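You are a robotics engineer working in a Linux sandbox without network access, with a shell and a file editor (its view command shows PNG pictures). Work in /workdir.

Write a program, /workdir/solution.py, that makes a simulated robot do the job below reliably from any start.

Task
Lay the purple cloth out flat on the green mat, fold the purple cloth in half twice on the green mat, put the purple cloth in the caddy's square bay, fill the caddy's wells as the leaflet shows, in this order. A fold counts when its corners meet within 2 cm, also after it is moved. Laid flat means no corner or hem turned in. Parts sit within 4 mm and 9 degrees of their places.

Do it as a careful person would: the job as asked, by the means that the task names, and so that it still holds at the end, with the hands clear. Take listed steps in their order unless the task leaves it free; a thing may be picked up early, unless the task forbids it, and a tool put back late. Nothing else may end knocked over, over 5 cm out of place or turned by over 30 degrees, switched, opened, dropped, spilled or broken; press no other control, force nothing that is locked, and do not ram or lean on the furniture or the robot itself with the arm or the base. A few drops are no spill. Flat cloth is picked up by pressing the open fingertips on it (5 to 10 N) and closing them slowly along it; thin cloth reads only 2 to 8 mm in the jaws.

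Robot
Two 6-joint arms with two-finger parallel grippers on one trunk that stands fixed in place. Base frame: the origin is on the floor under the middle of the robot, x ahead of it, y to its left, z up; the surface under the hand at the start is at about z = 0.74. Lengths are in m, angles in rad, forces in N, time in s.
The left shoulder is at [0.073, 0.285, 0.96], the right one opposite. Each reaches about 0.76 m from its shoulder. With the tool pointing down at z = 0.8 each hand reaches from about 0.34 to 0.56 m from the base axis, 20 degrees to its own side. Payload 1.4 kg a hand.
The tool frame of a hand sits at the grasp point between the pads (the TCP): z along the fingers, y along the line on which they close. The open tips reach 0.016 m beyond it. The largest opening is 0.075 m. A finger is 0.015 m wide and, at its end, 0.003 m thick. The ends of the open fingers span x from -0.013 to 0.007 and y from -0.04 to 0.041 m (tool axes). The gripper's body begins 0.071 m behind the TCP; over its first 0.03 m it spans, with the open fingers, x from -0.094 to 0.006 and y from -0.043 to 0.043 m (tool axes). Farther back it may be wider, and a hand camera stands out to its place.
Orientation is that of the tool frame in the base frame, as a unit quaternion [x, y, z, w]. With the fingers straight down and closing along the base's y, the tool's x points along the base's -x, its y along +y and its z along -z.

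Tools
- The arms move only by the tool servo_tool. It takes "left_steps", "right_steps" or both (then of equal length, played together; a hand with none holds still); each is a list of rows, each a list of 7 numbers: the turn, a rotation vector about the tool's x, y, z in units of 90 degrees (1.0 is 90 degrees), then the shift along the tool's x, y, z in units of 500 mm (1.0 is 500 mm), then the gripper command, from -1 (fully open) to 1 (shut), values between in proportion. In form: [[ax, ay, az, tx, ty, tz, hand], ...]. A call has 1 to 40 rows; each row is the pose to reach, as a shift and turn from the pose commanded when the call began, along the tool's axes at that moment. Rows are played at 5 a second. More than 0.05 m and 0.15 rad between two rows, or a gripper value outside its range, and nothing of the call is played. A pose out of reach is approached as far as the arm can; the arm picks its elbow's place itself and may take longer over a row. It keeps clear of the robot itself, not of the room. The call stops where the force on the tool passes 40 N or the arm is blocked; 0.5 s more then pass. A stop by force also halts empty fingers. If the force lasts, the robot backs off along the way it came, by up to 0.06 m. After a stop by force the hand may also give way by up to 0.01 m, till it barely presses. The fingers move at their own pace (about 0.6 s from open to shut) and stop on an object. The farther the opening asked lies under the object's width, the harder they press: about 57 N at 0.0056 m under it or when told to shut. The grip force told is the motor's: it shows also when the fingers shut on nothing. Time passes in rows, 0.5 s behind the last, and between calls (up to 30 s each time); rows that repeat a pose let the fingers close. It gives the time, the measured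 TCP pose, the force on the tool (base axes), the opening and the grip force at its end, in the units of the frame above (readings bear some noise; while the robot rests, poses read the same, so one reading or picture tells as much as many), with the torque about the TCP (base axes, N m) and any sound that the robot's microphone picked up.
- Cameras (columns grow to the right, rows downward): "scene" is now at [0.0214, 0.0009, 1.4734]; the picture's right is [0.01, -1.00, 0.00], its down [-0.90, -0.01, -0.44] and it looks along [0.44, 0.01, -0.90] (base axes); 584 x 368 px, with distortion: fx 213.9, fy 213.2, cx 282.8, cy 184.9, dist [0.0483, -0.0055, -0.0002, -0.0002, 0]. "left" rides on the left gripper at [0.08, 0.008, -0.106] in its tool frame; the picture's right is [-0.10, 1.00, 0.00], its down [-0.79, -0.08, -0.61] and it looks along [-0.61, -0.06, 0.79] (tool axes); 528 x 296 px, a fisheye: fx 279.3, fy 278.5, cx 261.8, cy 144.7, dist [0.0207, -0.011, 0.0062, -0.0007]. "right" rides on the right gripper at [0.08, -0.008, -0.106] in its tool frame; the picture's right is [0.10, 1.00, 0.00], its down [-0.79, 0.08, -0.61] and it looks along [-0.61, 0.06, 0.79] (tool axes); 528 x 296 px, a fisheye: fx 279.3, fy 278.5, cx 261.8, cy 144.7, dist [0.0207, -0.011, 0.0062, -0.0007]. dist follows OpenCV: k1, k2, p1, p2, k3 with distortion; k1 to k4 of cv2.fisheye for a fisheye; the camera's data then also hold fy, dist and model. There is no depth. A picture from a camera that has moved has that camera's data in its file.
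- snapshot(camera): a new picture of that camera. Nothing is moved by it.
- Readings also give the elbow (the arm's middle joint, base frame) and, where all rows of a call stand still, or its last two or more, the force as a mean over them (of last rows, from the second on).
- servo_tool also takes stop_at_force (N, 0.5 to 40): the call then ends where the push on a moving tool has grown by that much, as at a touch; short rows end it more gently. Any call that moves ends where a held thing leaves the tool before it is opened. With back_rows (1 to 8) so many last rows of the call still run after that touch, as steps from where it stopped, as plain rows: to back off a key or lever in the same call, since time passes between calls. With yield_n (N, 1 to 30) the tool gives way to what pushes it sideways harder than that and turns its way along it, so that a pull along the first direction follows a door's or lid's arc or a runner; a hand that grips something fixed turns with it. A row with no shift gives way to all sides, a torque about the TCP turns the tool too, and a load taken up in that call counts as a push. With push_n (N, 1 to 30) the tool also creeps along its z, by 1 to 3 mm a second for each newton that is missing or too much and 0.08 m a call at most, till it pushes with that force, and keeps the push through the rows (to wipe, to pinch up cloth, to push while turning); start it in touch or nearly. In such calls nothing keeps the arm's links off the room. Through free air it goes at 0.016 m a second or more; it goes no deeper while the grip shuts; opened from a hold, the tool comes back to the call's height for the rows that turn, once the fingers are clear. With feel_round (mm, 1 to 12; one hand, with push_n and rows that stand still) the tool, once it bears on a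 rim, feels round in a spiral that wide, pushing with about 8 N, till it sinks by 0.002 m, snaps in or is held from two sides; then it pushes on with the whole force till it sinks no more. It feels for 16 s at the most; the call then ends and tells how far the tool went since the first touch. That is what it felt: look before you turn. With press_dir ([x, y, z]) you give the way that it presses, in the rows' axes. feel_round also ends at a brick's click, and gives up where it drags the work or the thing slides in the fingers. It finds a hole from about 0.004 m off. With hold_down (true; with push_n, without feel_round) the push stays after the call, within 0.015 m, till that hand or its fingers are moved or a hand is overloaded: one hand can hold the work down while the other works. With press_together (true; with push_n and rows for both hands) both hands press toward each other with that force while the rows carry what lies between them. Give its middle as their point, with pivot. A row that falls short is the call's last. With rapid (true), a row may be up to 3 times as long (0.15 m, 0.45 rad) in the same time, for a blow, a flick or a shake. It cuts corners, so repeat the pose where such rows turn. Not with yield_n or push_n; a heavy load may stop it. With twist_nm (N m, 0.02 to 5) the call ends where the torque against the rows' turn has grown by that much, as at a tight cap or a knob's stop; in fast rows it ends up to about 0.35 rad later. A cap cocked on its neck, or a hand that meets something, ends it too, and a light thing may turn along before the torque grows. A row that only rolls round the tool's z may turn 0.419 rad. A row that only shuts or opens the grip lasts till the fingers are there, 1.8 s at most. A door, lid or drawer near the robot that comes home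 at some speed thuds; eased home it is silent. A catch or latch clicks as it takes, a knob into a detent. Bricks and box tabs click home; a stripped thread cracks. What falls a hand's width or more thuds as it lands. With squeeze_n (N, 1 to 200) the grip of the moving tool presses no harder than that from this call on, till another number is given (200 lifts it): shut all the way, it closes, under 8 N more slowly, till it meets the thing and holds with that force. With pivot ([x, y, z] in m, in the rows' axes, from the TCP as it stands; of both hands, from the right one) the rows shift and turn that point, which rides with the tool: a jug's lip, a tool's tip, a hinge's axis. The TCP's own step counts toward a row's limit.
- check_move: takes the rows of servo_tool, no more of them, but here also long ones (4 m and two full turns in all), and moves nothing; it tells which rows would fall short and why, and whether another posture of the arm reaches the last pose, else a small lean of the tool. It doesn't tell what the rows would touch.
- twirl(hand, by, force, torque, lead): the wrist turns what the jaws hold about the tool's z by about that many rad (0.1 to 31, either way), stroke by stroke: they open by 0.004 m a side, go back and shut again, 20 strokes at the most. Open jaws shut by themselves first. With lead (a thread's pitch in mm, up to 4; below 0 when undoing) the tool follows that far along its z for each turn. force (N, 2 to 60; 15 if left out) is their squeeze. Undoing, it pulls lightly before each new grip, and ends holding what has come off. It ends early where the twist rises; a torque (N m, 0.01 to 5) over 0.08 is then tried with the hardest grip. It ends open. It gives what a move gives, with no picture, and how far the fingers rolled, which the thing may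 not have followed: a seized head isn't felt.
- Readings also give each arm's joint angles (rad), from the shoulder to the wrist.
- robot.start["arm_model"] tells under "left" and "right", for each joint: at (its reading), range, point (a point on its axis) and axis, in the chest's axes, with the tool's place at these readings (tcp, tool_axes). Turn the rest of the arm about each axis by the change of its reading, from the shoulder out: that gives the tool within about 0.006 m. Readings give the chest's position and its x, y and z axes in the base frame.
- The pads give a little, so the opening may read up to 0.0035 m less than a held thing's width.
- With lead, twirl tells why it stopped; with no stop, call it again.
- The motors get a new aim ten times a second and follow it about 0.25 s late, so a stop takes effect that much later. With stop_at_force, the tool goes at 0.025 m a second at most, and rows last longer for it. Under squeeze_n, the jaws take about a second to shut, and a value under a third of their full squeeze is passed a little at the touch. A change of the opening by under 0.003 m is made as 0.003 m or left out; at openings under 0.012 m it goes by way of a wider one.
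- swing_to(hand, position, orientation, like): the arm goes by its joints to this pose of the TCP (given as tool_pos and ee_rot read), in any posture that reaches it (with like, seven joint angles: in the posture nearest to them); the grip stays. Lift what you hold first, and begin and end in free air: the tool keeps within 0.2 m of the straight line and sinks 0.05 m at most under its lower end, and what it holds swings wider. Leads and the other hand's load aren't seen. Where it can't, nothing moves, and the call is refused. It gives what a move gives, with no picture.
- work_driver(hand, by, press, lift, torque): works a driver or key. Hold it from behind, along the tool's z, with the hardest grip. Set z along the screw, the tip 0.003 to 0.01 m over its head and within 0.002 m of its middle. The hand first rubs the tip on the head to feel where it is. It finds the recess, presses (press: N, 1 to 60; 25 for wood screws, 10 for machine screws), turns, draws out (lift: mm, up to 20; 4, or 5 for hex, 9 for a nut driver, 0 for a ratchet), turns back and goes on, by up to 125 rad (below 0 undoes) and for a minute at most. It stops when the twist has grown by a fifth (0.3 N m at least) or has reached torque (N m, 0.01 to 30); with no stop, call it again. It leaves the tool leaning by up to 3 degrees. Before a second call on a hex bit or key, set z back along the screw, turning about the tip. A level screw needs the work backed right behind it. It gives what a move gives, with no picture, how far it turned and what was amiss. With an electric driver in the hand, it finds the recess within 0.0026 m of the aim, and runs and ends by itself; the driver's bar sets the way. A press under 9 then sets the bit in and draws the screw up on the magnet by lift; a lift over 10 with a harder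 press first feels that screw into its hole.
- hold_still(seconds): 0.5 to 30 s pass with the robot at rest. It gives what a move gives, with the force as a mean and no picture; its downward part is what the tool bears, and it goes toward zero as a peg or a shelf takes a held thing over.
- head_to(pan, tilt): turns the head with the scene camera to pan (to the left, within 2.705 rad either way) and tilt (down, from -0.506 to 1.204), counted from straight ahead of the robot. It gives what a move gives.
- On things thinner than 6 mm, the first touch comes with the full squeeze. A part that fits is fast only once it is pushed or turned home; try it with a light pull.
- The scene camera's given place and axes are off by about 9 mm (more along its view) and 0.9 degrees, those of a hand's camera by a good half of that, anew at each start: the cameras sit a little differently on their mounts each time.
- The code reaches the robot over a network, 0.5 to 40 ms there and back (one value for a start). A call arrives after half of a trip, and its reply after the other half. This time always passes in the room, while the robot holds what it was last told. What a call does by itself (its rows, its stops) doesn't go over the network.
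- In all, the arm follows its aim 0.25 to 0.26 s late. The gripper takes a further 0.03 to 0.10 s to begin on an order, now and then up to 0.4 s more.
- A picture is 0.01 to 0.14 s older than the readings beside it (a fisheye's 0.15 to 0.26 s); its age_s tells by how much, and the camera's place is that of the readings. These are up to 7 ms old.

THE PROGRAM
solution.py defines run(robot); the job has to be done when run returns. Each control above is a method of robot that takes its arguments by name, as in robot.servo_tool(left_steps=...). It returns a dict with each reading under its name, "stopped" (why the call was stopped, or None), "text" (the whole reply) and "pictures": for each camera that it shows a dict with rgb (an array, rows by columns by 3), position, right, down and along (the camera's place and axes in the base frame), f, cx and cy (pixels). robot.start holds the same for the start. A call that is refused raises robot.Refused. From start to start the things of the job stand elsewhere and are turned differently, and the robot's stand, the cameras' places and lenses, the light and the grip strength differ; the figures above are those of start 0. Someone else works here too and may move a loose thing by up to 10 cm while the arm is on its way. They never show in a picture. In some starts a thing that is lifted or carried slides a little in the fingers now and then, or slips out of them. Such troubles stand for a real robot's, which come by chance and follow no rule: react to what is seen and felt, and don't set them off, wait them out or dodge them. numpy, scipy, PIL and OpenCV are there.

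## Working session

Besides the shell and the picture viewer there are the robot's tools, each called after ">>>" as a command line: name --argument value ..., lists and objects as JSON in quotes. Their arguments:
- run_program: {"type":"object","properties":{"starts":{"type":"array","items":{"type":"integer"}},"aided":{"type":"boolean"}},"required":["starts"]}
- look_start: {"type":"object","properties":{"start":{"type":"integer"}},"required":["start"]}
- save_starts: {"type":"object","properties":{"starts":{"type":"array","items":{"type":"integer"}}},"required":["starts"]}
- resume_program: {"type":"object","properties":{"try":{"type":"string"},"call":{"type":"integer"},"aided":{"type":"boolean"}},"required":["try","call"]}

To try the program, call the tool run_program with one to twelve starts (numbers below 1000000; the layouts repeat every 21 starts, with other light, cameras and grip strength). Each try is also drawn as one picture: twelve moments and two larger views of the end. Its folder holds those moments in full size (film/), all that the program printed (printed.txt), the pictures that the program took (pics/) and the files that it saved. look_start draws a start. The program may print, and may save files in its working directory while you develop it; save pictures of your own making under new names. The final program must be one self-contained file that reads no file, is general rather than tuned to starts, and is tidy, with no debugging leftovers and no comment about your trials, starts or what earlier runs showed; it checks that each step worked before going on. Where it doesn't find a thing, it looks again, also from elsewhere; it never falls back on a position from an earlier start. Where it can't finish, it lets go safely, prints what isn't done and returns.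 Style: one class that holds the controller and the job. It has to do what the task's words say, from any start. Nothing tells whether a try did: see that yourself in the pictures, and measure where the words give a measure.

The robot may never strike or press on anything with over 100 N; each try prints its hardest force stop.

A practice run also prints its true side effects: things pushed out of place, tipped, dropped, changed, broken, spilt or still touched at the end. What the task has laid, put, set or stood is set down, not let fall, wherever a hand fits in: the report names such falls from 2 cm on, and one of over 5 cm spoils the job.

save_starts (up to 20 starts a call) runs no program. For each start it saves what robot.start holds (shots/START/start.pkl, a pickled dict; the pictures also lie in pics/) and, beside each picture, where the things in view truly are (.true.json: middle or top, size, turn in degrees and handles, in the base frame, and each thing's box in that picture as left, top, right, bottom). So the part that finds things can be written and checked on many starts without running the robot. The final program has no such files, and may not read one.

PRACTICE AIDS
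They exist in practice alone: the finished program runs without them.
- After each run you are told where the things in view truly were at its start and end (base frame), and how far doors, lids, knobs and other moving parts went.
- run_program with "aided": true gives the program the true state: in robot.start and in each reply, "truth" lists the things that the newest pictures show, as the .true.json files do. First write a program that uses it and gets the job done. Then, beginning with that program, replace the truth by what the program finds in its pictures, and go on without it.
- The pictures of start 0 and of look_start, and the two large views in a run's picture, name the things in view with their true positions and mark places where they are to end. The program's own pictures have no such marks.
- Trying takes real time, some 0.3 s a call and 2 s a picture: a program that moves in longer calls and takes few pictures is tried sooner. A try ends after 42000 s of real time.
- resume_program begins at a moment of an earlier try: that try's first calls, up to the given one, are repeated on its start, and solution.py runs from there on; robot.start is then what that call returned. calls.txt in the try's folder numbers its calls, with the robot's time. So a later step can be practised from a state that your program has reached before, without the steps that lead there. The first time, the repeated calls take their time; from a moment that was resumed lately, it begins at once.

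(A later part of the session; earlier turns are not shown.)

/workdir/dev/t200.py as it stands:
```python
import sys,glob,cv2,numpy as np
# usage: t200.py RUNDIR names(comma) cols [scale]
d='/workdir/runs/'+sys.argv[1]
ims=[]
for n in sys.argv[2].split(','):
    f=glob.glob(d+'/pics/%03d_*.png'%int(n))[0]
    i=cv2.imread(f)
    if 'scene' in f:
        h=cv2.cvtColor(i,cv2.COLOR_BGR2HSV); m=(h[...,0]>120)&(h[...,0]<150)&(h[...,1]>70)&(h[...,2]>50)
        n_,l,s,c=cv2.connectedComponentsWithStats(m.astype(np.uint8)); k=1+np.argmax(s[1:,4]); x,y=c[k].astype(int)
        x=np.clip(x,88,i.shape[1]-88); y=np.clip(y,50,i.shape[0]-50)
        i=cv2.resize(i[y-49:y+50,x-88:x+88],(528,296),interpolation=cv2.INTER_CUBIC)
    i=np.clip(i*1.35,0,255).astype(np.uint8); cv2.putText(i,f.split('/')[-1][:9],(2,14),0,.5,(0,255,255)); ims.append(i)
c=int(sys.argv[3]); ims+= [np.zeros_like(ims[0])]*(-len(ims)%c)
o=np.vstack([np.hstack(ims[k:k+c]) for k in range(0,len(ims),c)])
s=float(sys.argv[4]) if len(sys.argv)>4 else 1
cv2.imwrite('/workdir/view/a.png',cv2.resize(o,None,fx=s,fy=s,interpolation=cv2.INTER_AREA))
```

View /workdir/runs/242_start1038/film.png

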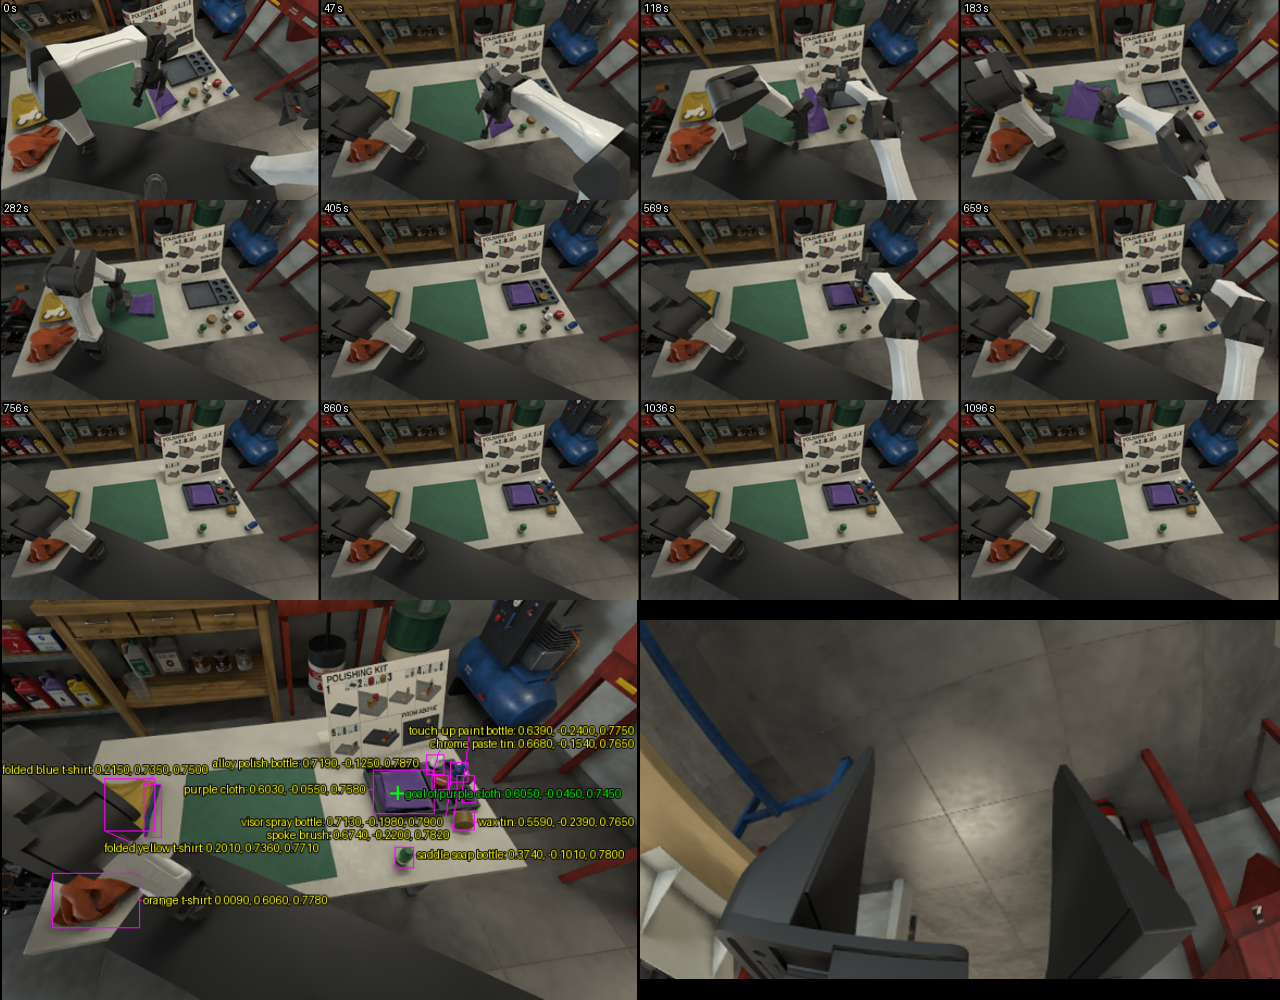

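```bash
cd /workdir && python3 dev/t200.py 242_start1038 456,459,463,490,494,497,500,503,507,518,521,525,536,539,543,571 4 0.75; grep -n "" runs/242_start1038/calls.txt | sed -n '440,530p' | cut -d: -f2 | awk '{printf "%s:%s:%s ", $1,$2,$4}'
```

```text
440:698.4:servo_tool 441:699.5:servo_tool 442:700.6:servo_tool 443:701.8:servo_tool 444:703.1:servo_tool 445:704.2:servo_tool 446:705.2:servo_tool 447:706.3:servo_tool 448:707.7:servo_tool 449:709.4:servo_tool 450:710.4:hold_still 451:710.5:snapshot 452:714.1:servo_tool 453:715.1:servo_tool 454:716.1:hold_still 455:716.1:snapshot 456:717.4:servo_tool 457:722.2:servo_tool 458:722.2:snapshot 459:729.0:servo_tool 460:730.0:hold_still 461:730.0:snapshot 462:733.0:servo_tool 463:734.0:hold_still 464:734.0:snapshot 465:738.0:servo_tool 466:738.9:servo_tool 467:739.9:hold_still 468:740.0:snapshot 469:741.9:servo_tool 470:743.6:servo_tool 471:744.3:servo_tool 472:745.5:servo_tool 473:746.2:servo_tool 474:746.9:servo_tool 475:748.0:servo_tool 476:749.2:servo_tool 477:750.7:servo_tool 478:755.9:servo_tool 479:755.9:snapshot 480:761.3:servo_tool 481:762.4:hold_still 482:762.4:snapshot 483:766.3:servo_tool 484:767.2:servo_tool 485:768.2:hold_still 486:768.2:snapshot 487:770.1:servo_tool 488:771.9:servo_tool 489:772.6:servo_tool 490:773.8:servo_tool 491:774.5:servo_tool 492:775.3:servo_tool 493:776.5:servo_tool 494:777.6:servo_tool 495:779.1:servo_tool 496:784.1:servo_tool 497:784.1:snapshot 498:789.6:servo_tool 499:790.6:hold_still 500:790.6:snapshot 501:794.0:servo_tool 502:795.0:servo_tool 503:796.0:hold_still 504:796.0:snapshot 505:796.8:servo_tool 506:797.6:servo_tool 507:798.3:servo_tool 508:799.0:servo_tool 509:800.8:servo_tool 510:801.5:servo_tool 511:802.2:servo_tool 512:803.2:servo_tool 513:810.0:servo_tool 514:811.0:hold_still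 515:811.0:snapshot 516:812.5:servo_tool 517:813.2:servo_tool 518:814.0:servo_tool 519:814.7:servo_tool 520:816.4:servo_tool 521:819.2:servo_tool 522:820.1:servo_tool 523:821.7:servo_tool 524:822.7:hold_still 525:822.7:snapshot 526:824.3:servo_tool 527:830.0:servo_tool 528:830.0:snapshot 529:835.2:servo_tool 530:836.3:hold_still 
```

View /workdir/view/a.png

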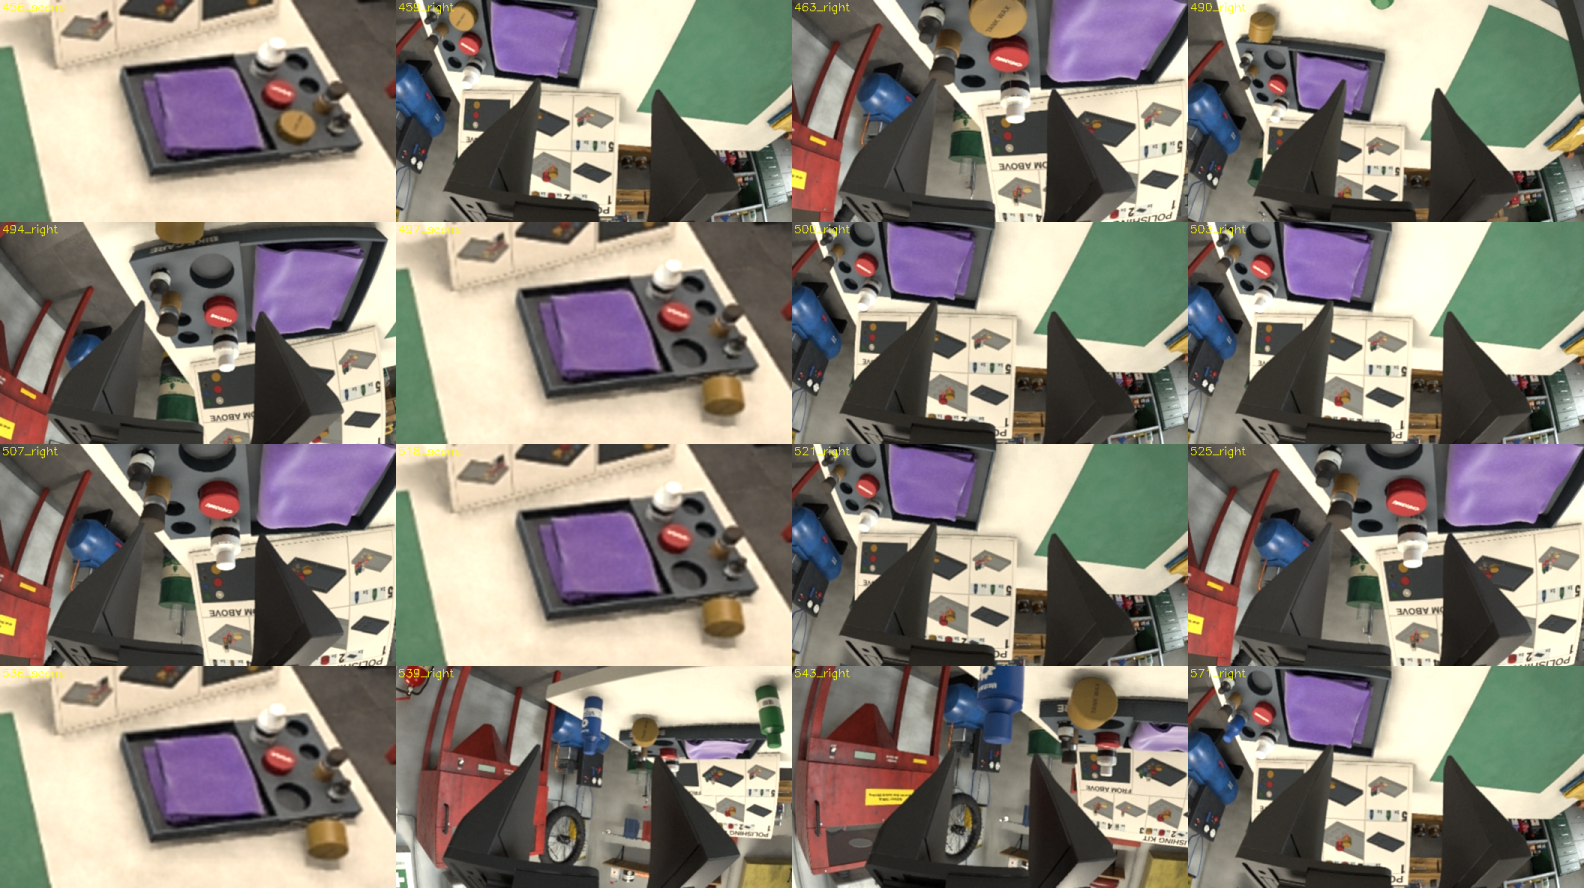

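```bash
cd /workdir && grep -n "def part_guesses" -B62 -A40 src/p2_vis.py | sed -n 1,150p; cat dev/pa.py | head -70
```

```text
307-    inner = tuple(int(size) | 1 for size in 2 * CADDY_HALF[::-1] / step)
308-    outer = inner[0] + 10, inner[1] + 10
309-    for yaw in mat[2] + np.arange(-0.6, 0.61, 0.03):
310-        points = grid((*place([0, -0.45, 0], mat)[:2], yaw), np.arange(-0.32, 0.32, step), np.arange(-0.45, 0.45, step), BLOCK_Z)
311-        patch = sample(slate, project(view, points)) * (points[..., 0] > SHOULDER_PLATE[1][0] + 0.04)
312-        inside, whole = (cv2.boxFilter(patch, -1, size, normalize=False, borderType=cv2.BORDER_CONSTANT) for size in (inner, outer))
313-        score = inside / np.prod(inner) - (whole - inside) / (np.prod(outer) - np.prod(inner))
314-        if score.max() > best[0]:
315-            best = score.max(), np.r_[points.reshape(-1, 3)[score.argmax(), :2], yaw]
316-    return best[1]
317-
318-
319-def part_radius(part, share):
320-    return part.radius * np.interp(share, *zip(*part.profile))
321-
322-
323-def edge_field(view, blur):
324-    """For each pixel, the doubled direction of the edge through it, as long as that edge is clear (0 to 1)."""
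325-    image = np.sqrt(view.colour)
326-    x, y = (cv2.Sobel(image, cv2.CV_32F, *order, scale=1 / 8) for order in ((1, 0), (0, 1)))
327-    field = cv2.GaussianBlur(np.dstack([(y * y - x * x).sum(2), -2 * (x * y).sum(2), (x * x + y * y).sum(2)]), (0, 0), blur)
328-    return field[..., :2] / (field[..., 2:] + 0.012 ** 2)
329-
330-
331-def part_misfit(view, part, feet, axis):
332-    """For each of these places of its foot, how badly the part's colours and outline fit the picture (0 to 1)."""
333-    sight, lying = view.pose[0] - feet - part.height / 2 * axis, 1 - axis[2]
334-    across = unit(np.cross(axis, sight))
335-    front = np.cross(across, axis)
336-
337-    def pixels(share, angle, scale=1.0):
338-        facing = np.where((share == 0) | (share == 1), np.sign(sight @ axis)[:, None], 1)
339-        spoke = np.cos(angle) * facing * front + np.sin(angle) * across
340-        return project(view, feet + share * part.height * axis + scale * part_radius(part, share) * spoke)
341-
342-    def average(misfit, spots, share, unknown):
343-        sunk = (feet[:, 2] == WELL_Z) & (share[..., 0] * part.height < BLOCK_Z - WELL_Z)
344-        return np.select([sunk, sample(view.hidden, spots, 1) > 0.5], [0.65 * unknown + lying, unknown], misfit).mean(0)
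345-
346-    looks = np.repeat(part.looks[:-1] if lying > 0.5 else part.looks, 4, 0)[:, None]
347-    share, angle = looks[..., :1], np.resize([-0.9, -0.3, 0.3, 0.9], (len(looks), 1, 1))
348-    spots = pixels(share, angle * np.where(share == 1, 2.6, 1), np.where(share == 1, 0.55, 1))
349-    colours = sample(np.dstack([view.red, view.blue, np.log(view.value + 0.02)]), spots)
350-    tint, level = looks[..., 1:3], looks[..., 3]
351-    # The light comes from above.
352-    shade = colours[..., 2] - np.log(level) - 0.65 * (np.cos(angle) * front + np.sin(angle) * across)[..., 2]
353-    shade -= np.clip(np.median(shade, 0), -0.7, 0.1)
354-    extreme = (level == level.max()) * 1.0 - (level == level.min())
355-    misfit = (((colours[..., :2] - tint) ** 2).sum(2) / (0.05 + 0.33 * np.linalg.norm(tint, axis=2)) ** 2
356-              + (shade / np.where(shade * extreme > 0, 1.5, 0.2)) ** 2)
357-    inside = average(misfit / (misfit + 3), spots, share, 0.45)
358-
359-    rim = [(share, side * np.pi / 2, 0.002, 0) for share in (0.07, 0.2, 0.35, 0.5, 0.65, 0.77, 0.9) for side in (1, -1)]
360-    rim += [(end, np.pi * end + angle, 0, 0.01) for end in (0, 1) for angle in (-1.0, -0.5, 0, 0.5, 1.0)]
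361-    rim += [(share, angle, 0, 0.01) for share in part.band for angle in (-0.7, 0, 0.7)]
362-    share, angle, up, round_ = np.array(rim).T[..., None, None]
363-    spots = pixels(share, angle)
364-    x, y = np.moveaxis(unit(pixels(share + up, angle + round_) - spots), -1, 0)
365-    field = sample(edge_field(view, 0.0008 * view.focal[0] / np.linalg.norm(sight, axis=1).mean()), spots)
366-    return (inside + average(1 - field[..., 0] * (x * x - y * y) - field[..., 1] * 2 * x * y, spots, share, 0.8)) / 2
367-
368-
369:def part_guesses(views, part, spots, headings):
370-    """The part standing, or lying with its top towards one of `headings`, with its middle over each of `spots`.
371-
372-    Gives the misfits and the feet, each by posture and spot, and the axes of each posture.
373-    """
374-    postures = [np.eye(3)] + [lying_axes(angle) for angle in headings]
375-    feet = [spots] + [spots + part.radius * UP - part.height / 2 * towards(angle) for angle in headings]
376-    misfits = [np.mean([part_misfit(view, part, row, axes[:, 2]) for view in views], 0) + 0.02 * (1 - axes[2, 2])
377-               for row, axes in zip(feet, postures)]
378-    return np.array(misfits), feet, postures
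379-
380-
381-def part_mask(view, part, pose):
382-    """The pixels that a part covers."""
383-    spokes = np.array([towards(angle) for angle in np.arange(0, 6.2, 0.4)])
384-    rings = [pose[0] + ((radius * part.radius + 0.002) * spokes + share * part.height * UP) @ pose[1].T for share, radius in part.profile]
385-    mask = np.zeros(view.value.shape, np.float32)
386-    if (pose[0] - view.pose[0]) @ view.pose[1][:, 2] > 0.03:
387-        cv2.fillConvexPoly(mask, cv2.convexHull(project(view, np.concatenate(rings)).round().astype(np.int32)), 1)
388-    return mask
389-
390-
391-def part_edges(part, eye):
392-    """The outline of a part that stands at the origin, as seen from `eye`."""
393-    front, edges = heading(eye), []
394-    for share, middle in ((0, front), (1, front + np.pi * (eye[2] > part.height))):
395-        radius = part_radius(part, share)
396-        spokes = np.array([towards(middle + angle) for angle in np.linspace(-1.1, 1.1, int(radius / 0.0009))])
397-        edges.append(("part", share * part.height * UP + radius * spokes, np.cross(UP, spokes)))
398-    shares = np.arange(0.002, part.height, 0.002) / part.height
399-    shares = shares[(shares < 0.66) | (shares > 0.86)]
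400-    for side in (1, -1):
401-        spoke = towards(front + side * np.arccos(min(part.radius / np.hypot(*eye[:2]), 1)))
402-        points = np.outer(part_radius(part, shares), spoke) + np.outer(shares * part.height, UP)
403-        edges.append(("part", points, np.tile(UP, (len(points), 1))))
404-    return edges
405-
406-
407-def fit_part(view, part, pose, spread, reach=0.005):
408-    """Moves the part's pose (foot and axes) onto its outline."""
409-    def camera_for(change):
def TP(j,p): 
    t=j.robot.truth[p.name]; return at_height(mine(j,t['centre']),t['foot_top_z'][0]),t['tilt']
def TC(j):
    c=j.robot.truth["caddy's square bay"]
    if not hasattr(j,'c0'): j.c0=c['yaw']
    f=np.r_[mine(j,c['top'])[:2],j.mat[2]+np.radians(c['yaw']-j.c0)]; return np.r_[place([0,-.061,0],f)[:2],f[2]]
def TW(j,p): return place(at_height(WELLS[p.well],WELL_Z),TC(j))
def ii(v): return '(%s)'%' '.join('%.0f'%(1e3*x) for x in v)
hook('spot_part',after=lambda j,r,p,*a: D('\n#'+p.name[:5],'' if r else 'NOTFOUND'))
hook('measure_caddy',after=lambda j,r: D('cad'+ii(j.caddy-TC(j))))
hook('grasp_part',after=lambda j,r,p,t,a,*x: D('l%.1f h%.0f'%(np.arccos(-a[2,2]),1e3*(j.pose('right')[0][2]-.74))))
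def _lu(j,r,p,g): D('n1()')
hook('line_up',after=_lu)
_last={}
def _sv(j,v):
    keep(j,v,'XS')
    for q in PARTS:
        if q not in j.seated:
            P,t=TP(j,q); P[2]=.74; f=j.poses[q]
            if np.linalg.norm(P-_last.get(q,P))>.004: D('MOVED',q.name[:5],ii((P-_last[q])[:2]),t)
            _last[q]=P
            if np.linalg.norm(P-spot_under(q,f))>.025 or (t>45)!=(f[1][2,2]<.5): D('WRONG',q.name[:5],ii((spot_under(q,f)-P)[:2]),'L' if f[1][2,2]<.5 else 'U')
    c=TC(j)
    if np.abs(c-_last.get('c',c)).max()>.01: D('CADDY',ii(local(at_height(c,0),_last['c'])[:2]),'%.0fdeg'%np.degrees(c[2]-_last['c'][2]))
    _last['c']=c
hook('survey_table',after=_sv)
hook('slide_caddy',before=lambda j,s: D('\n#slide',ii(s[:2])))
hook('set_aside',before=lambda j,p: D('aside'))
_cw=Packer.check_well
def cw(j,p):
    try: _cw(j,p)
    finally: P,t=TP(j,p); D('OK' if t<5 and P[2]<.749 else 'BAD %s %d'%(ii(P-TW(j,p)),t))
Packer.check_well=cw
```

```bash
cd /workdir && cat src/p3_ctl.py
```

```text
class Packer:
    """Controls the two arms and does the job with them."""

    def __init__(self, robot):
        self.robot = robot
        self.reply = robot.start
        self.command = {hand: self.joints(hand) for hand in SIDE}
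        self.adrift = set(SIDE)
        self.opening = {hand: FULL_OPENING for hand in SIDE}
        self.errors = {hand: np.zeros(len(ARM_SPREAD)) for hand in SIDE}
        self.mount = {hand: camera_on_tool(hand, np.zeros(6)) for hand in SIDE}
        self.sightings = {hand: [] for hand in SIDE}
        self.scene_change = np.zeros(6)
        self.pan = self.gaze = None
        self.mat = self.sheet = None
        self.caddy = None
        self.folds = 0
        self.poses, self.held = {}, {}
        self.seated, self.lost, self.failed_grips = [], {}, []

    # ---- Moving the arms ---------------------------------------------------------------
    def read_pose(self, hand):
        return (np.array(self.reply[hand + "_tool_pos"], float),
                Rotation.from_quat(self.reply[hand + "_ee_rot"]).as_matrix())

    def joints(self, hand):
        return inverse(hand, self.read_pose(hand))[0]

    def pose(self, hand):
        """The true place of the fingertips and the tool's true axes, as far as they are known."""
        point, axes = true_pose(hand, self.joints(hand), self.errors[hand])
        return point + axes @ TIP, axes

    def width(self, hand):
        return self.reply[hand + "_gripper_width"]

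    def solve(self, hand, pose):
        """The joint readings at which the fingertips are truly at `pose`, and the reach left over."""
        goal = reading = pose[0] - pose[1] @ TIP, pose[1]
        for _ in range(3):
            q = inverse(hand, reading)[0]
            read, true = forward(hand, q), true_pose(hand, q, self.errors[hand])
            reading = goal[0] + read[0] - true[0], read[1] @ true[1].T @ goal[1]
        return inverse(hand, reading)

    def reach(self, hand, tip, axes, spare=0.08, give=0.0):
        """The pose with the fingertips at `tip` that the arm can take with the least change of `axes`.

        Where no axes will do, the tips may fall short by up to `give`.
        """
        q = self.solve(hand, (tip, axes))[0]
        read, true = forward(hand, q), true_pose(hand, q, self.errors[hand])
        across, stretch = towards(bearing(hand, tip) - np.pi / 2), unit(np.cross(axes[:, 2], tip - arm_base(hand)))
        for lean, hinge in product(np.arange(0, 1.5, 0.02), (stretch, -across, across, towards(np.pi / 2))):
            trial = turn(lean * hinge) @ axes
            for _ in range(2):
                q, margin = inverse(hand, (tip - trial @ TIP + read[0] - true[0], read[1] @ true[1].T @ trial))
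                trial = trial @ about_z(SIDE[hand] * (q[5] - np.clip(q[5], -MOST_ROLL, MOST_ROLL)))
            if margin > spare - 0.05 and self.solve(hand, (tip, trial))[1] > spare:
                return tip, trial
        if give > 0:
            return self.reach(hand, tip + 0.006 * unit(arm_base(hand) + [0.3, 0, 0] - tip), axes, spare, give - 0.006)
        raise Trouble(f"the {hand} hand cannot reach {np.round(tip, 2).tolist()}")

    def choose(self, hand, options, opening, moved=(), room=(-1, 0.004)):
        """The cheapest of these options (cost, poses, ...) whose poses the arm reaches with room for fingers and hand."""
        for option in sorted(options, key=lambda option: option[0]):
            if all(inverse(hand, (pose[0] - pose[1] @ TIP, pose[1]))[1] > -0.2 and self.solve(hand, pose)[1] > 0.1
                   and np.greater(self.clearance(pose, opening, moved), room).all() for pose in option[1]):
                return option[1:]
        raise Trouble(f"the {hand} hand has no pose with enough room")

    def play(self, commands, openings=None, **options):
        """Plays equally long lists of joint commands. Tells whether they ran to their end."""
        count = len(next(iter(commands.values())))
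        table = {hand: np.c_[np.r_[[self.command[hand]], rows],
                             np.r_[self.opening[hand],
                                   np.broadcast_to((openings or {}).get(hand, self.opening[hand]), count)]]
                 for hand, rows in commands.items()}

        def rows_at(hand, times):
            rows = np.array([np.interp(times, np.arange(count + 1), column) for column in table[hand].T]).T
            return rows, [forward(hand, row)[:2] for row in rows]

        times = np.arange(count + 1.0)
        for limits in ((0.047, 0.142), (0.049, 0.147), (0.049, 0.147)):
            sizes = np.max([[stride(a, b, *limits) for a, b in zip(poses, poses[1:])]
                            for _, poses in (rows_at(hand, times) for hand in table)], 0)
            times = np.concatenate([[0]] + [np.linspace(a, b, int(size) + 2)[1:] for a, b, size in zip(times, times[1:], sizes)])
        for chunk in np.array_split(times[1:], (len(times) + 38) // 40):
            steps = {}
            for hand in table:
                (point, axes, _), (rows, poses) = forward(hand, self.command[hand]), rows_at(hand, chunk)
                steps[hand + "_steps"] = [np.r_[turn_of(axes.T @ pose[1]) / (np.pi / 2), axes.T @ (pose[0] - point) / 0.5,
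                                                np.clip(1 - 2 * row[6] / FULL_OPENING, -1, 1)].tolist() for row, pose in zip(rows, poses)]
                self.command[hand], self.opening[hand] = rows[-1, :6], rows[-1, 6]
            self.reply = self.robot.servo_tool(**steps, **options)
            cut_short = self.reply["stopped"] or any("out of reach" in key for key in self.reply)
            if cut_short or "push_n" in options:
                self.command.update({hand: self.joints(hand) for hand in commands})
                self.adrift |= set(commands)
            if cut_short:
                return False
        return True

    def drive(self, paths, openings=None, rest=0, **options):
        """Takes the joints along their paths, leading each by as much as its friction holds it back."""
        commands = {}
        for hand, path in paths.items():
            last = self.joints(hand)
            lead, commands[hand] = self.command[hand] - last, []
            limits = np.clip(lead, -1.7 * JOINT_LAG, -JOINT_LAG), np.clip(lead, JOINT_LAG, 1.7 * JOINT_LAG)
            for q in list(path) + [path[-1]] * rest:
                lead, last = np.clip(lead + 3 * (q - last), *limits), q
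                commands[hand].append(q + lead)
        return self.play(commands, openings, **options)

    def follow(self, routes, step=0.03, openings=None, rest=0, adapt=False, **options):
        """Moves the fingertips in straight lines, the hands passing their n-th poses together.

        With `adapt` the hands lean and roll away from the given axes where their reach calls for it.
        """
        paths, last = {hand: [] for hand in routes}, {hand: self.pose(hand) for hand in routes}
        for stage in zip(*routes.values()):
            goals = dict(zip(routes, stage))
            count = 1 + int(max(stride(last[hand], goals[hand], step, min(0.12, 6 * step)) for hand in goals))
            for hand, goal in goals.items():
                poses = [between(last[hand], goal, (i + 1) / count) for i in range(count)]
                paths[hand] += [self.solve(hand, self.reach(hand, *pose, give=0.07) if adapt else pose)[0]
                                for pose in poses]
            last = goals
        return self.drive(paths, openings, rest, **options)

    def swing(self, goals, openings=None, rest=0):
        """Moves the hands through free air, each joint turning evenly."""
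        ends = {hand: (self.joints(hand), self.solve(hand, goal)[0]) for hand, goal in goals.items()}
        count = 1
        for hand in goals:
            poses = [forward(hand, q)[:2] for q in np.linspace(*ends[hand], 9)]
            count = max(count, 1 + int(8 * max(stride(a, b, 0.045, 0.135) for a, b in zip(poses, poses[1:]))))
        return self.drive({hand: np.linspace(*ends[hand], count + 1)[1:] for hand in goals}, openings, rest)

    def settle(self, goals, tolerance=0.0015, tries=3):
        """Works off what the joints' friction leaves between the fingertips and their goal points, unless something holds them up."""
        for _ in range(tries):
            commands = {}
            for hand, goal in goals.items():
                miss, (point, axes), q = goal - self.pose(hand)[0], self.read_pose(hand), self.joints(hand)
                if np.linalg.norm(miss) > tolerance and unit(miss) @ self.reply[hand + "_force"] > -12:
                    change = inverse(hand, (point + miss, axes))[0] - q
                    slack = np.maximum(JOINT_LAG - np.sign(change) * (self.command[hand] - q), 0)
                    commands[hand] = [self.command[hand] + change + 0.8 * slack * np.clip(change / 0.002, -1, 1)]
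            if not commands or not self.play(commands):
                return

    def press(self, hands, force=7.0):
        """Lowers fingertips that are about to touch till they bear on what lies under them."""
        heights = {hand: np.inf for hand in hands}
        for _ in range(8):
            commands = {}
            for hand, before in heights.items():
                heights[hand], push = self.pose(hand)[0][2], self.reply[hand + "_force"][2]
                if push < force or (push < 2 * force and before - heights[hand] > 0.0012):
                    point, axes, _ = forward(hand, self.command[hand])
                    depth = np.clip(0.0015 * (force - push), 0.003, 0.008)
                    commands[hand] = [inverse(hand, (point - depth * UP, axes))[0]]
            if not commands or not self.play(commands):
                return

    def grip(self, openings, rows=1, **options):
        widths = {hand: np.linspace(self.opening[hand], end, rows + 1)[1:] for hand, end in openings.items()}
        return (self.play({hand: [self.command[hand]] * rows for hand in openings}, widths, **options)
                or self.play({hand: [self.command[hand]] for hand in openings}, openings, **options))

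    def rise(self, *hands, z=0.9):
        """Lifts the hands clear, and there pins down any command that a stop has left unknown."""
        poses = {hand: self.pose(hand) for hand in hands}
        routes = {hand: [(at_height(tip, z), axes)] for hand, (tip, axes) in poses.items() if tip[2] < z - 0.01}
        if routes:
            self.follow(routes, 0.03, adapt=True)
        for hand in sorted(self.adrift & set(hands)):
            q = self.joints(hand)
            with suppress(self.robot.Refused):
                self.reply = self.robot.swing_to(
                    hand=hand, position=list(self.reply[hand + "_tool_pos"]),
                    orientation=list(self.reply[hand + "_ee_rot"]), like=list(self.reply[hand + "_joint angles"]))
                self.command[hand] = q
                self.adrift.remove(hand)

    def park(self, *hands):
        """Takes the hands out of the scene camera's sight."""
        hands = hands or tuple(SIDE)
        self.rise(*hands)
        self.swing({hand: (arm_base(hand) + [0.02, 0.23 * SIDE[hand], 0.015], tool_axes(1.48 * SIDE[hand], 0.1))
                    for hand in hands}, {hand: FULL_OPENING for hand in hands})

    # ---- Looking -----------------------------------------------------------------------
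    def snapshot(self, camera):
        view = make_view(self.robot.snapshot(camera=camera)["pictures"][camera])
        if camera in SIDE:
            read_axes = view.pose[1] @ camera_on_tool(camera, np.zeros(6))[1].T
            view.joints, view.opening = inverse(camera, (self.read_pose(camera)[0], read_axes))[0], self.width(camera)
        return view

    def landmarks(self, eye, things):
        edges = mat_edges(self.mat) if "mat" in things else []
        if "caddy" in things and np.linalg.norm(eye[:2] - self.caddy[:2]) < 0.42:
            edges += caddy_edges(self.caddy, eye, self.seated)
        return edges

    def turn_head(self, pan):
        if pan != self.pan:
            self.robot.head_to(pan=float(pan), tilt=1.0)
            self.reply, self.pan = self.robot.hold_still(seconds=0.5), pan

    def scene(self, aside=0.0):
        """A picture from the head, registered on the mat."""
        self.turn_head(self.gaze + aside)
        view = self.snapshot("scene")
        given = view.pose

        def pose_for(change):
            return compose(given, nudged((np.zeros(3), np.eye(3)), self.scene_change + change))

        change, _, count = fit_edges(view, pose_for, lambda eye: mat_edges(self.mat),
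                                     np.array([0.002] * 3 + [0.004] * 3), (4, 2.5))
        view.pose = pose_for(change if count > 30 else np.zeros(6))
        return view

    def look(self, hand, things=("mat", "caddy")):
        """A picture from a resting hand, registered on the edges of these things."""
        self.reply = self.robot.hold_still(seconds=0.5)
        view = self.snapshot(hand)
        self.register(hand, view, things)
        return view

    def register(self, hand, view, things, coarse=False):
        """Finds the hand's true pose from its picture, and learns the arm's errors from it."""
        mount = self.mount[hand]
        tool, fingers = true_pose(hand, view.joints, self.errors[hand]), hand_mask(view, mount, view.opening)
        view.pose = compose(tool, mount)
        view.hidden = np.max([fingers] + [part_mask(view, part, compose(tool, (foot + TIP, axes))) for part, (foot, axes) in self.held.items()]
                             + [part_mask(view, part, pose) / 2 for part, pose in self.poses.items() if part not in self.held], 0)
        spread, reaches, rings = np.array([0.003] * 3 + [0.007] * 3), (7, 4, 2.5), 1 if "mat" in things else 2
        if coarse:
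            spread, reaches, rings = np.array([0.015] * 3 + [0.05] * 3), (45, 30, 18, 10, 6, 3, 2.5), 0
        change, weight, view.support = search_edges(view, lambda change: compose(nudged(tool, change), mount),
                                                    lambda eye: self.landmarks(eye, things), spread, reaches, rings)
        view.tool, view.hidden = nudged(tool, change), fingers
        view.pose = compose(view.tool, mount)
        if view.support >= 25:
            certainty = np.linalg.inv(4 * np.linalg.inv(weight + np.diag(spread ** -2.0) / 50)
                                      + np.diag([0.0008] * 3 + [0.002] * 3) ** 2)
            self.sightings[hand].append((view.joints, view.tool, np.linalg.cholesky(certainty).T))
            self.fit_arm(hand)

    def fit_arm(self, hand):
        """Fits the arm's errors to its sightings, most closely in postures like the last one."""
        errors, last = self.errors[hand], self.sightings[hand][-1][0]
        for _ in range(3):
            slopes, misses = [np.diag(1 / ARM_SPREAD)], [-errors / ARM_SPREAD]
            for q, seen, weight in self.sightings[hand][-40:]:
                pose, slope = true_pose(hand, q, errors, slopes=True)
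                miss = weight @ np.r_[seen[0] - pose[0], turn_of(seen[1] @ pose[1].T)]
                trust = 1 / np.sqrt(1 + miss @ miss / 12) / np.hypot(1, np.linalg.norm(q - last) / 0.3)
                slopes.append(trust * weight @ slope)
                misses.append(trust * miss)
            errors = errors + np.linalg.lstsq(np.concatenate(slopes), np.concatenate(misses), rcond=None)[0]
        self.errors[hand] = errors

    def viewpoint(self, hand, target, away=0.3, roll=0.0, lowest=0.865, slant=0.0):
        """A reachable pose from which the hand's camera sees `target` just clear of the fingertips."""
        facing, (eye, lens) = bearing(hand, target), self.mount[hand]
        sight, options = unit(lens @ [0, -0.27, 1]), []
        for swivel, lean in product((0, 0.5, -0.5, 1, -1), np.arange(-0.7, 0.75, 0.05)):
            axes = tool_axes(facing, lean, roll + swivel)
            cost = abs(np.arccos(-(axes @ sight)[2]) - slant) + abs(swivel)
            options += [(cost + 3 * extra, (target - axes @ (eye + (away + extra) * sight - TIP), axes))
                        for extra in np.arange(0, 0.2, 0.02)]
        for _, pose in sorted(options, key=lambda option: option[0]):
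            if pose[0][2] >= lowest and distance(hand, pose[0]) > 0.15 and inverse(hand, (pose[0] - pose[1] @ TIP, pose[1]))[1] > 0.25:
                return pose
        raise Trouble(f"the {hand} hand cannot look at {np.round(target, 2).tolist()}")

    def find_mat(self):
        """Turns the head till the mat is found, then centres it between mat and caddy."""
        for pan in (0.0, 0.6, -0.6):
            self.turn_head(pan)
            view = self.snapshot("scene")
            steps = np.arange(-1.0, 1.0, 0.004)
            points = grid((0, 0, 0), steps[steps > 0.05], steps, MAT_Z)
            green = cv2.morphologyEx((sample(view.green, project(view, points)) > 0.5).astype(np.uint8),
                                     cv2.MORPH_OPEN, np.ones((5, 5), np.uint8))
            count, labels, stats, _ = cv2.connectedComponentsWithStats(green)
            if count < 2 or stats[1:, 4].max() * 0.004 ** 2 < 0.08:
                continue
            patch = points[labels == 1 + stats[1:, 4].argmax()]
            yaw = wrap(np.radians(cv2.minAreaRect(patch[:, :2].astype(np.float32))[2]), np.pi / 2)
            square = local(patch, (0, 0, yaw))
            middle = place([square[:, 0].max() - MAT_HALF, square[:, 1].min() + MAT_HALF, 0], (0, 0, yaw))
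            self.mat = np.r_[middle[:2], yaw]
            self.gaze = heading(place([0, -0.2, TABLE_Z], self.mat))
            self.turn_head(self.gaze)
            view = self.snapshot("scene")
            given, frame = view.pose, self.mat

            def pose_for(change):
                eye, axes = compose(given, nudged((np.zeros(3), np.eye(3)), change))
                moved = frame + change[6:]
                return place(local(eye, moved), frame), about_z(-change[8]) @ axes

            change, _, count = fit_edges(view, pose_for, lambda eye: mat_edges(frame),
                                         np.array([0.007] * 3 + [0.01] * 3 + [0.05, 0.05, 0.1]), (12, 7, 4, 2.5))
            if count > 60:
                self.mat, self.scene_change = frame + change[6:], change[:6]
                return
        raise Trouble("the green mat is not to be seen")

    def calibrate(self, hand):
        """Learns how the camera sits on the hand and how the arm errs, from views of the mat."""
        corner = place([-0.08, -0.1 if hand == "left" else -0.22, MAT_Z], self.mat)
        shots = [(corner, 0.36, 0.0, 0.6), (corner, 0.36, 1.0, 0.6), (corner, 0.36, -1.0, 0.6),
                 (place([0.18, -0.2, MAT_Z], self.mat), 0.3, 0.0, 0.8),
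                 (place([0.16, 0.16 if hand == "left" else -0.2, MAT_Z], self.mat), 0.3, 0.5 * SIDE[hand], 0.5),
                 (place([-0.15, -0.2, MAT_Z], self.mat), 0.3, -0.4, 0.3)]
        views = []
        for target, away, roll, slant in shots:
            with suppress(Trouble):
                pose = self.viewpoint(hand, target, away, roll, 0.885, slant)
                self.swing({hand: pose}, {hand: 0.0 if len(views) % 2 else FULL_OPENING}, rest=2)
                views.append(self.snapshot(hand))
        shift, spread = np.zeros(6), np.array([0.004] * 3 + [0.006] * 3)
        for reach in (22, 12, 6, 3, 2):
            matches = [(view, *match_edges(view, finger_edges(view.opening), reach, camera_on_tool(hand, shift)))
                       for view in views]

            def misfit(trial):
                mount = camera_on_tool(hand, trial)
                return np.concatenate([((project(view, points, mount) - pixels) * normals).sum(1) * 4 / reach
                                       for view, points, pixels, normals in matches] + [trial / spread])

            shift = least_squares(misfit, shift, loss="soft_l1", x_scale=spread).x
        self.mount[hand] = camera_on_tool(hand, shift)
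        for coarse in (True, True, False):
            self.sightings[hand] = []
            for view in views:
                self.register(hand, view, ("mat",), coarse)
        if len(self.sightings[hand]) < 3:
            raise Trouble(f"the {hand} hand's camera does not find the mat")
```

```bash
cd /workdir && grep -l "#slide" runs/*/printed.txt | while read f; do echo -n "$(echo $f | cut -d/ -f2) L$(( $(echo $f | sed 's/.*start\([0-9]*\).*/\1/') % 21 )): "; grep -A1 "#slide" $f | tr '\n' ' ' | cut -c1-330; echo; done | sort -n | tail -32; sed -n '/^def holding_pose/,/^def /p' src/p1_geo.py
```

```text
def holding_pose(foot, height, facing, lean):
    """The fingertips' pose with the pads round an upright part, this high over its foot."""
    axes = tool_axes(facing, lean)
    return foot + height * UP + axes @ [0.003, 0, 0.01], axes


def between(start, end, share):
```

```bash
cd /workdir && ls runs/242_start1037/pics | grep png | sed -n 20,62p | tr '\n' ' '; echo; ls runs/242_start1039/pics | grep png | sed -n 20,66p | tr '\n' ' '
```

```text
052_scene.png 055_left.png 060_left.png 071_right.png 076_right.png 097_scene.png 102_left.png 104_right.png 123_left.png 125_right.png 135_scene.png 139_left.png 145_left.png 148_left.png 161_left.png 163_scene.png 171_left.png 175_left.png 187_scene.png 190_left.png 194_left.png 213_scene.png 216_right.png 220_right.png 237_scene.png 242_scene.png 245_right.png 249_right.png 261_scene.png 264_right.png 268_right.png 278_right.png 288_right.png 291_scene.png 294_right.png 298_right.png 308_right.png 318_right.png 321_scene.png 324_right.png 328_right.png 339_right.png 349_right.png 
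054_scene.png 057_left.png 062_left.png 073_right.png 078_right.png 107_right.png 127_scene.png 130_left.png 134_left.png 145_scene.png 148_left.png 152_left.png 163_right.png 167_right.png 192_scene.png 196_left.png 198_right.png 218_left.png 220_right.png 229_scene.png 233_left.png 238_left.png 241_left.png 257_left.png 260_left.png 263_left.png 266_scene.png 274_left.png 278_left.png 290_scene.png 293_right.png 297_right.png 314_scene.png 319_scene.png 322_right.png 326_right.png 337_scene.png 340_right.png 343_right.png 347_right.png 355_right.png 365_right.png 368_scene.png 371_right.png 374_right.png 378_right.png 386_right.png 
```

```bash
cd /workdir && python3 dev/t200.py 242_start1037 171,175,187,190,194,213,216,220,237,242,245,249 4 0.75; cp view/a.png view/b.png; python3 dev/t200.py 242_start1039 192,229,233,238,241,257,260,263,266,274,278,293,297,314,322,337 4 0.75
```

```text
(no output)
```

View /workdir/view/b.png

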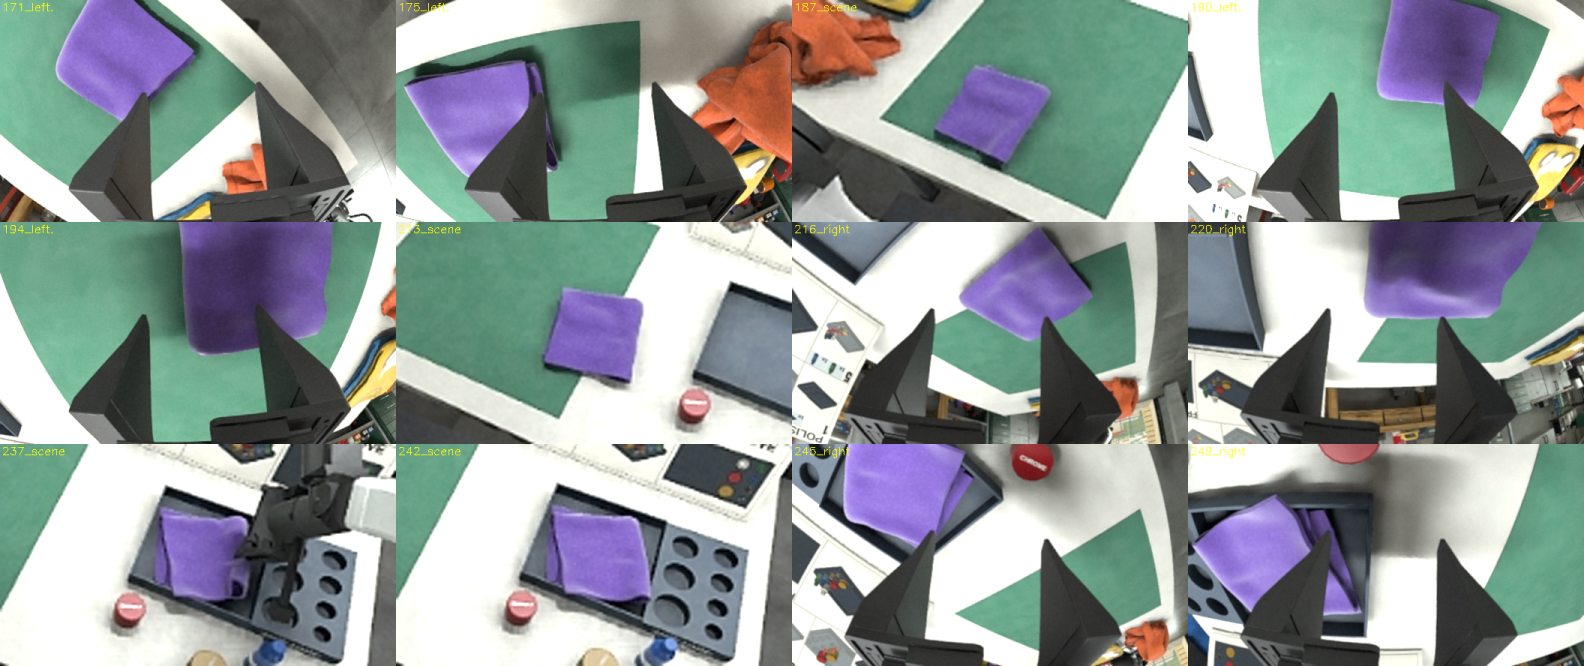

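View /workdir/view/a.png

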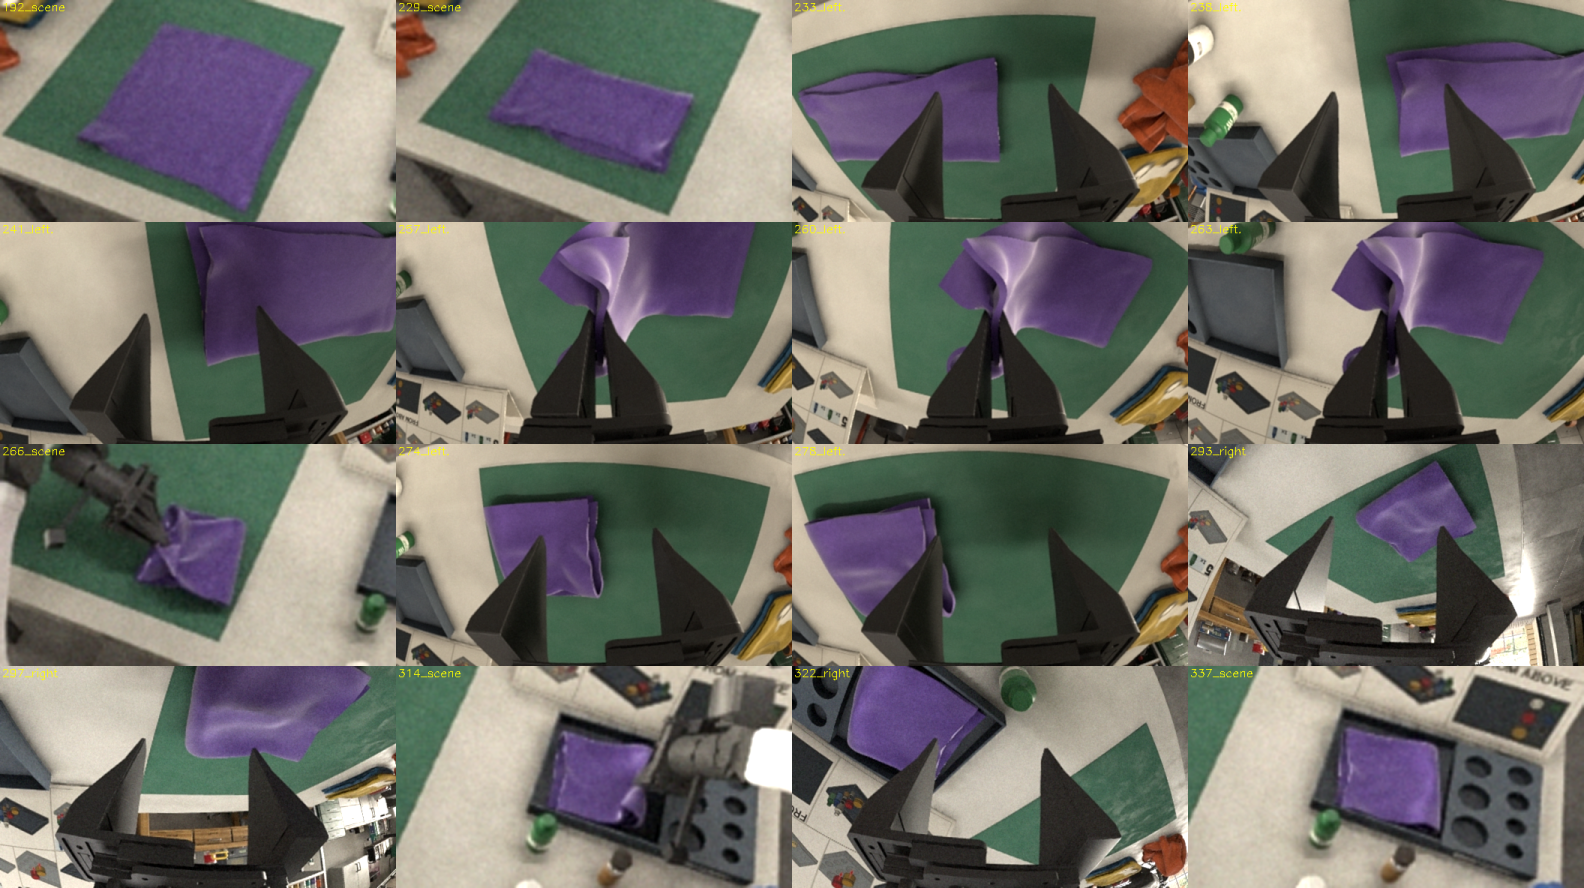

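```bash
cd /workdir && cat d5.sh; sed -n '/^def towing_track/,/^def /p' src/p1_geo.py; ls runs | awk -F_start '{print $1, $2, $2%21}' | sort -n | awk '$3==8||$3==4' | tail -30 | tr '\n' ';'; echo; for d in $(ls runs | awk -F_start '$2%21==8 || $2%21==4' | sort -n | tail -12); do echo "== $d"; cat runs/$d/printed.txt | tr '\n' ' ' | cut -c1-900; echo; done
```

```text
#!/bin/bash
./d4.sh $1 1200 | sed 's/;K tip=[^;]*//g; s/K c5=[^ ]* //g; s/ fix=[^;]* B/ B/g'
def towing_track(start, trailing, end, oversteer):
    """Stations (x, y, heading of the tail) for towing the folded cloth down the y axis so that it arrives straight."""
    head, track = at_height(start, 0), []
    tail = head + TOWED_LENGTH * towards(trailing)
    for y in np.linspace(start[1], end[1], 16)[1:]:
        most = 0.8 * abs(head[1] - y)
        head = np.array([np.clip(end[0] - oversteer * (tail[0] - end[0]), head[0] - most, head[0] + most), y, 0])
        tail = head + TOWED_LENGTH * unit(tail - head)
        track.append((head[0], y, heading(tail - head)))
    return track


def tool_axes(facing, lean=0.0, roll=0.0):
211 361 4;211 365 8;212 382 4;212 386 8;213 403 4;213 407 8;214 424 4;214 428 8;215 445 4;215 449 8;217 487 4;217 491 8;224 613 4;226 655 4;230 676 4;230 680 8;232 718 4;232 722 8;233 1012 4;233 1016 8;235 739 4;235 743 8;236 1033 4;237 760 4;238 764 8;239 781 4;239 785 8;240 806 8;241 802 4;242 1037 8;
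== 233_start1012

== 233_start1016

== 235_start739

== 235_start743

== 236_start1033
Trying again, as a corner of the cloth was missed or bunched up. Trying again, as the cloth is not where it was expected. Trying again, as a corner of the cloth is not where it was expected. Trying again, as the right hand missed its corner of the cloth. Trying again, as the left hand missed its corner of the cloth. Trying again, as the right hand missed its corner of the cloth. Not done: folding and stowing the cloth, filling the wells (the cloth could not be laid flat). 

== 237_start760

== 238_start764

== 239_start781

== 239_start785

== 240_start806

== 241_start802

== 242_start1037
```

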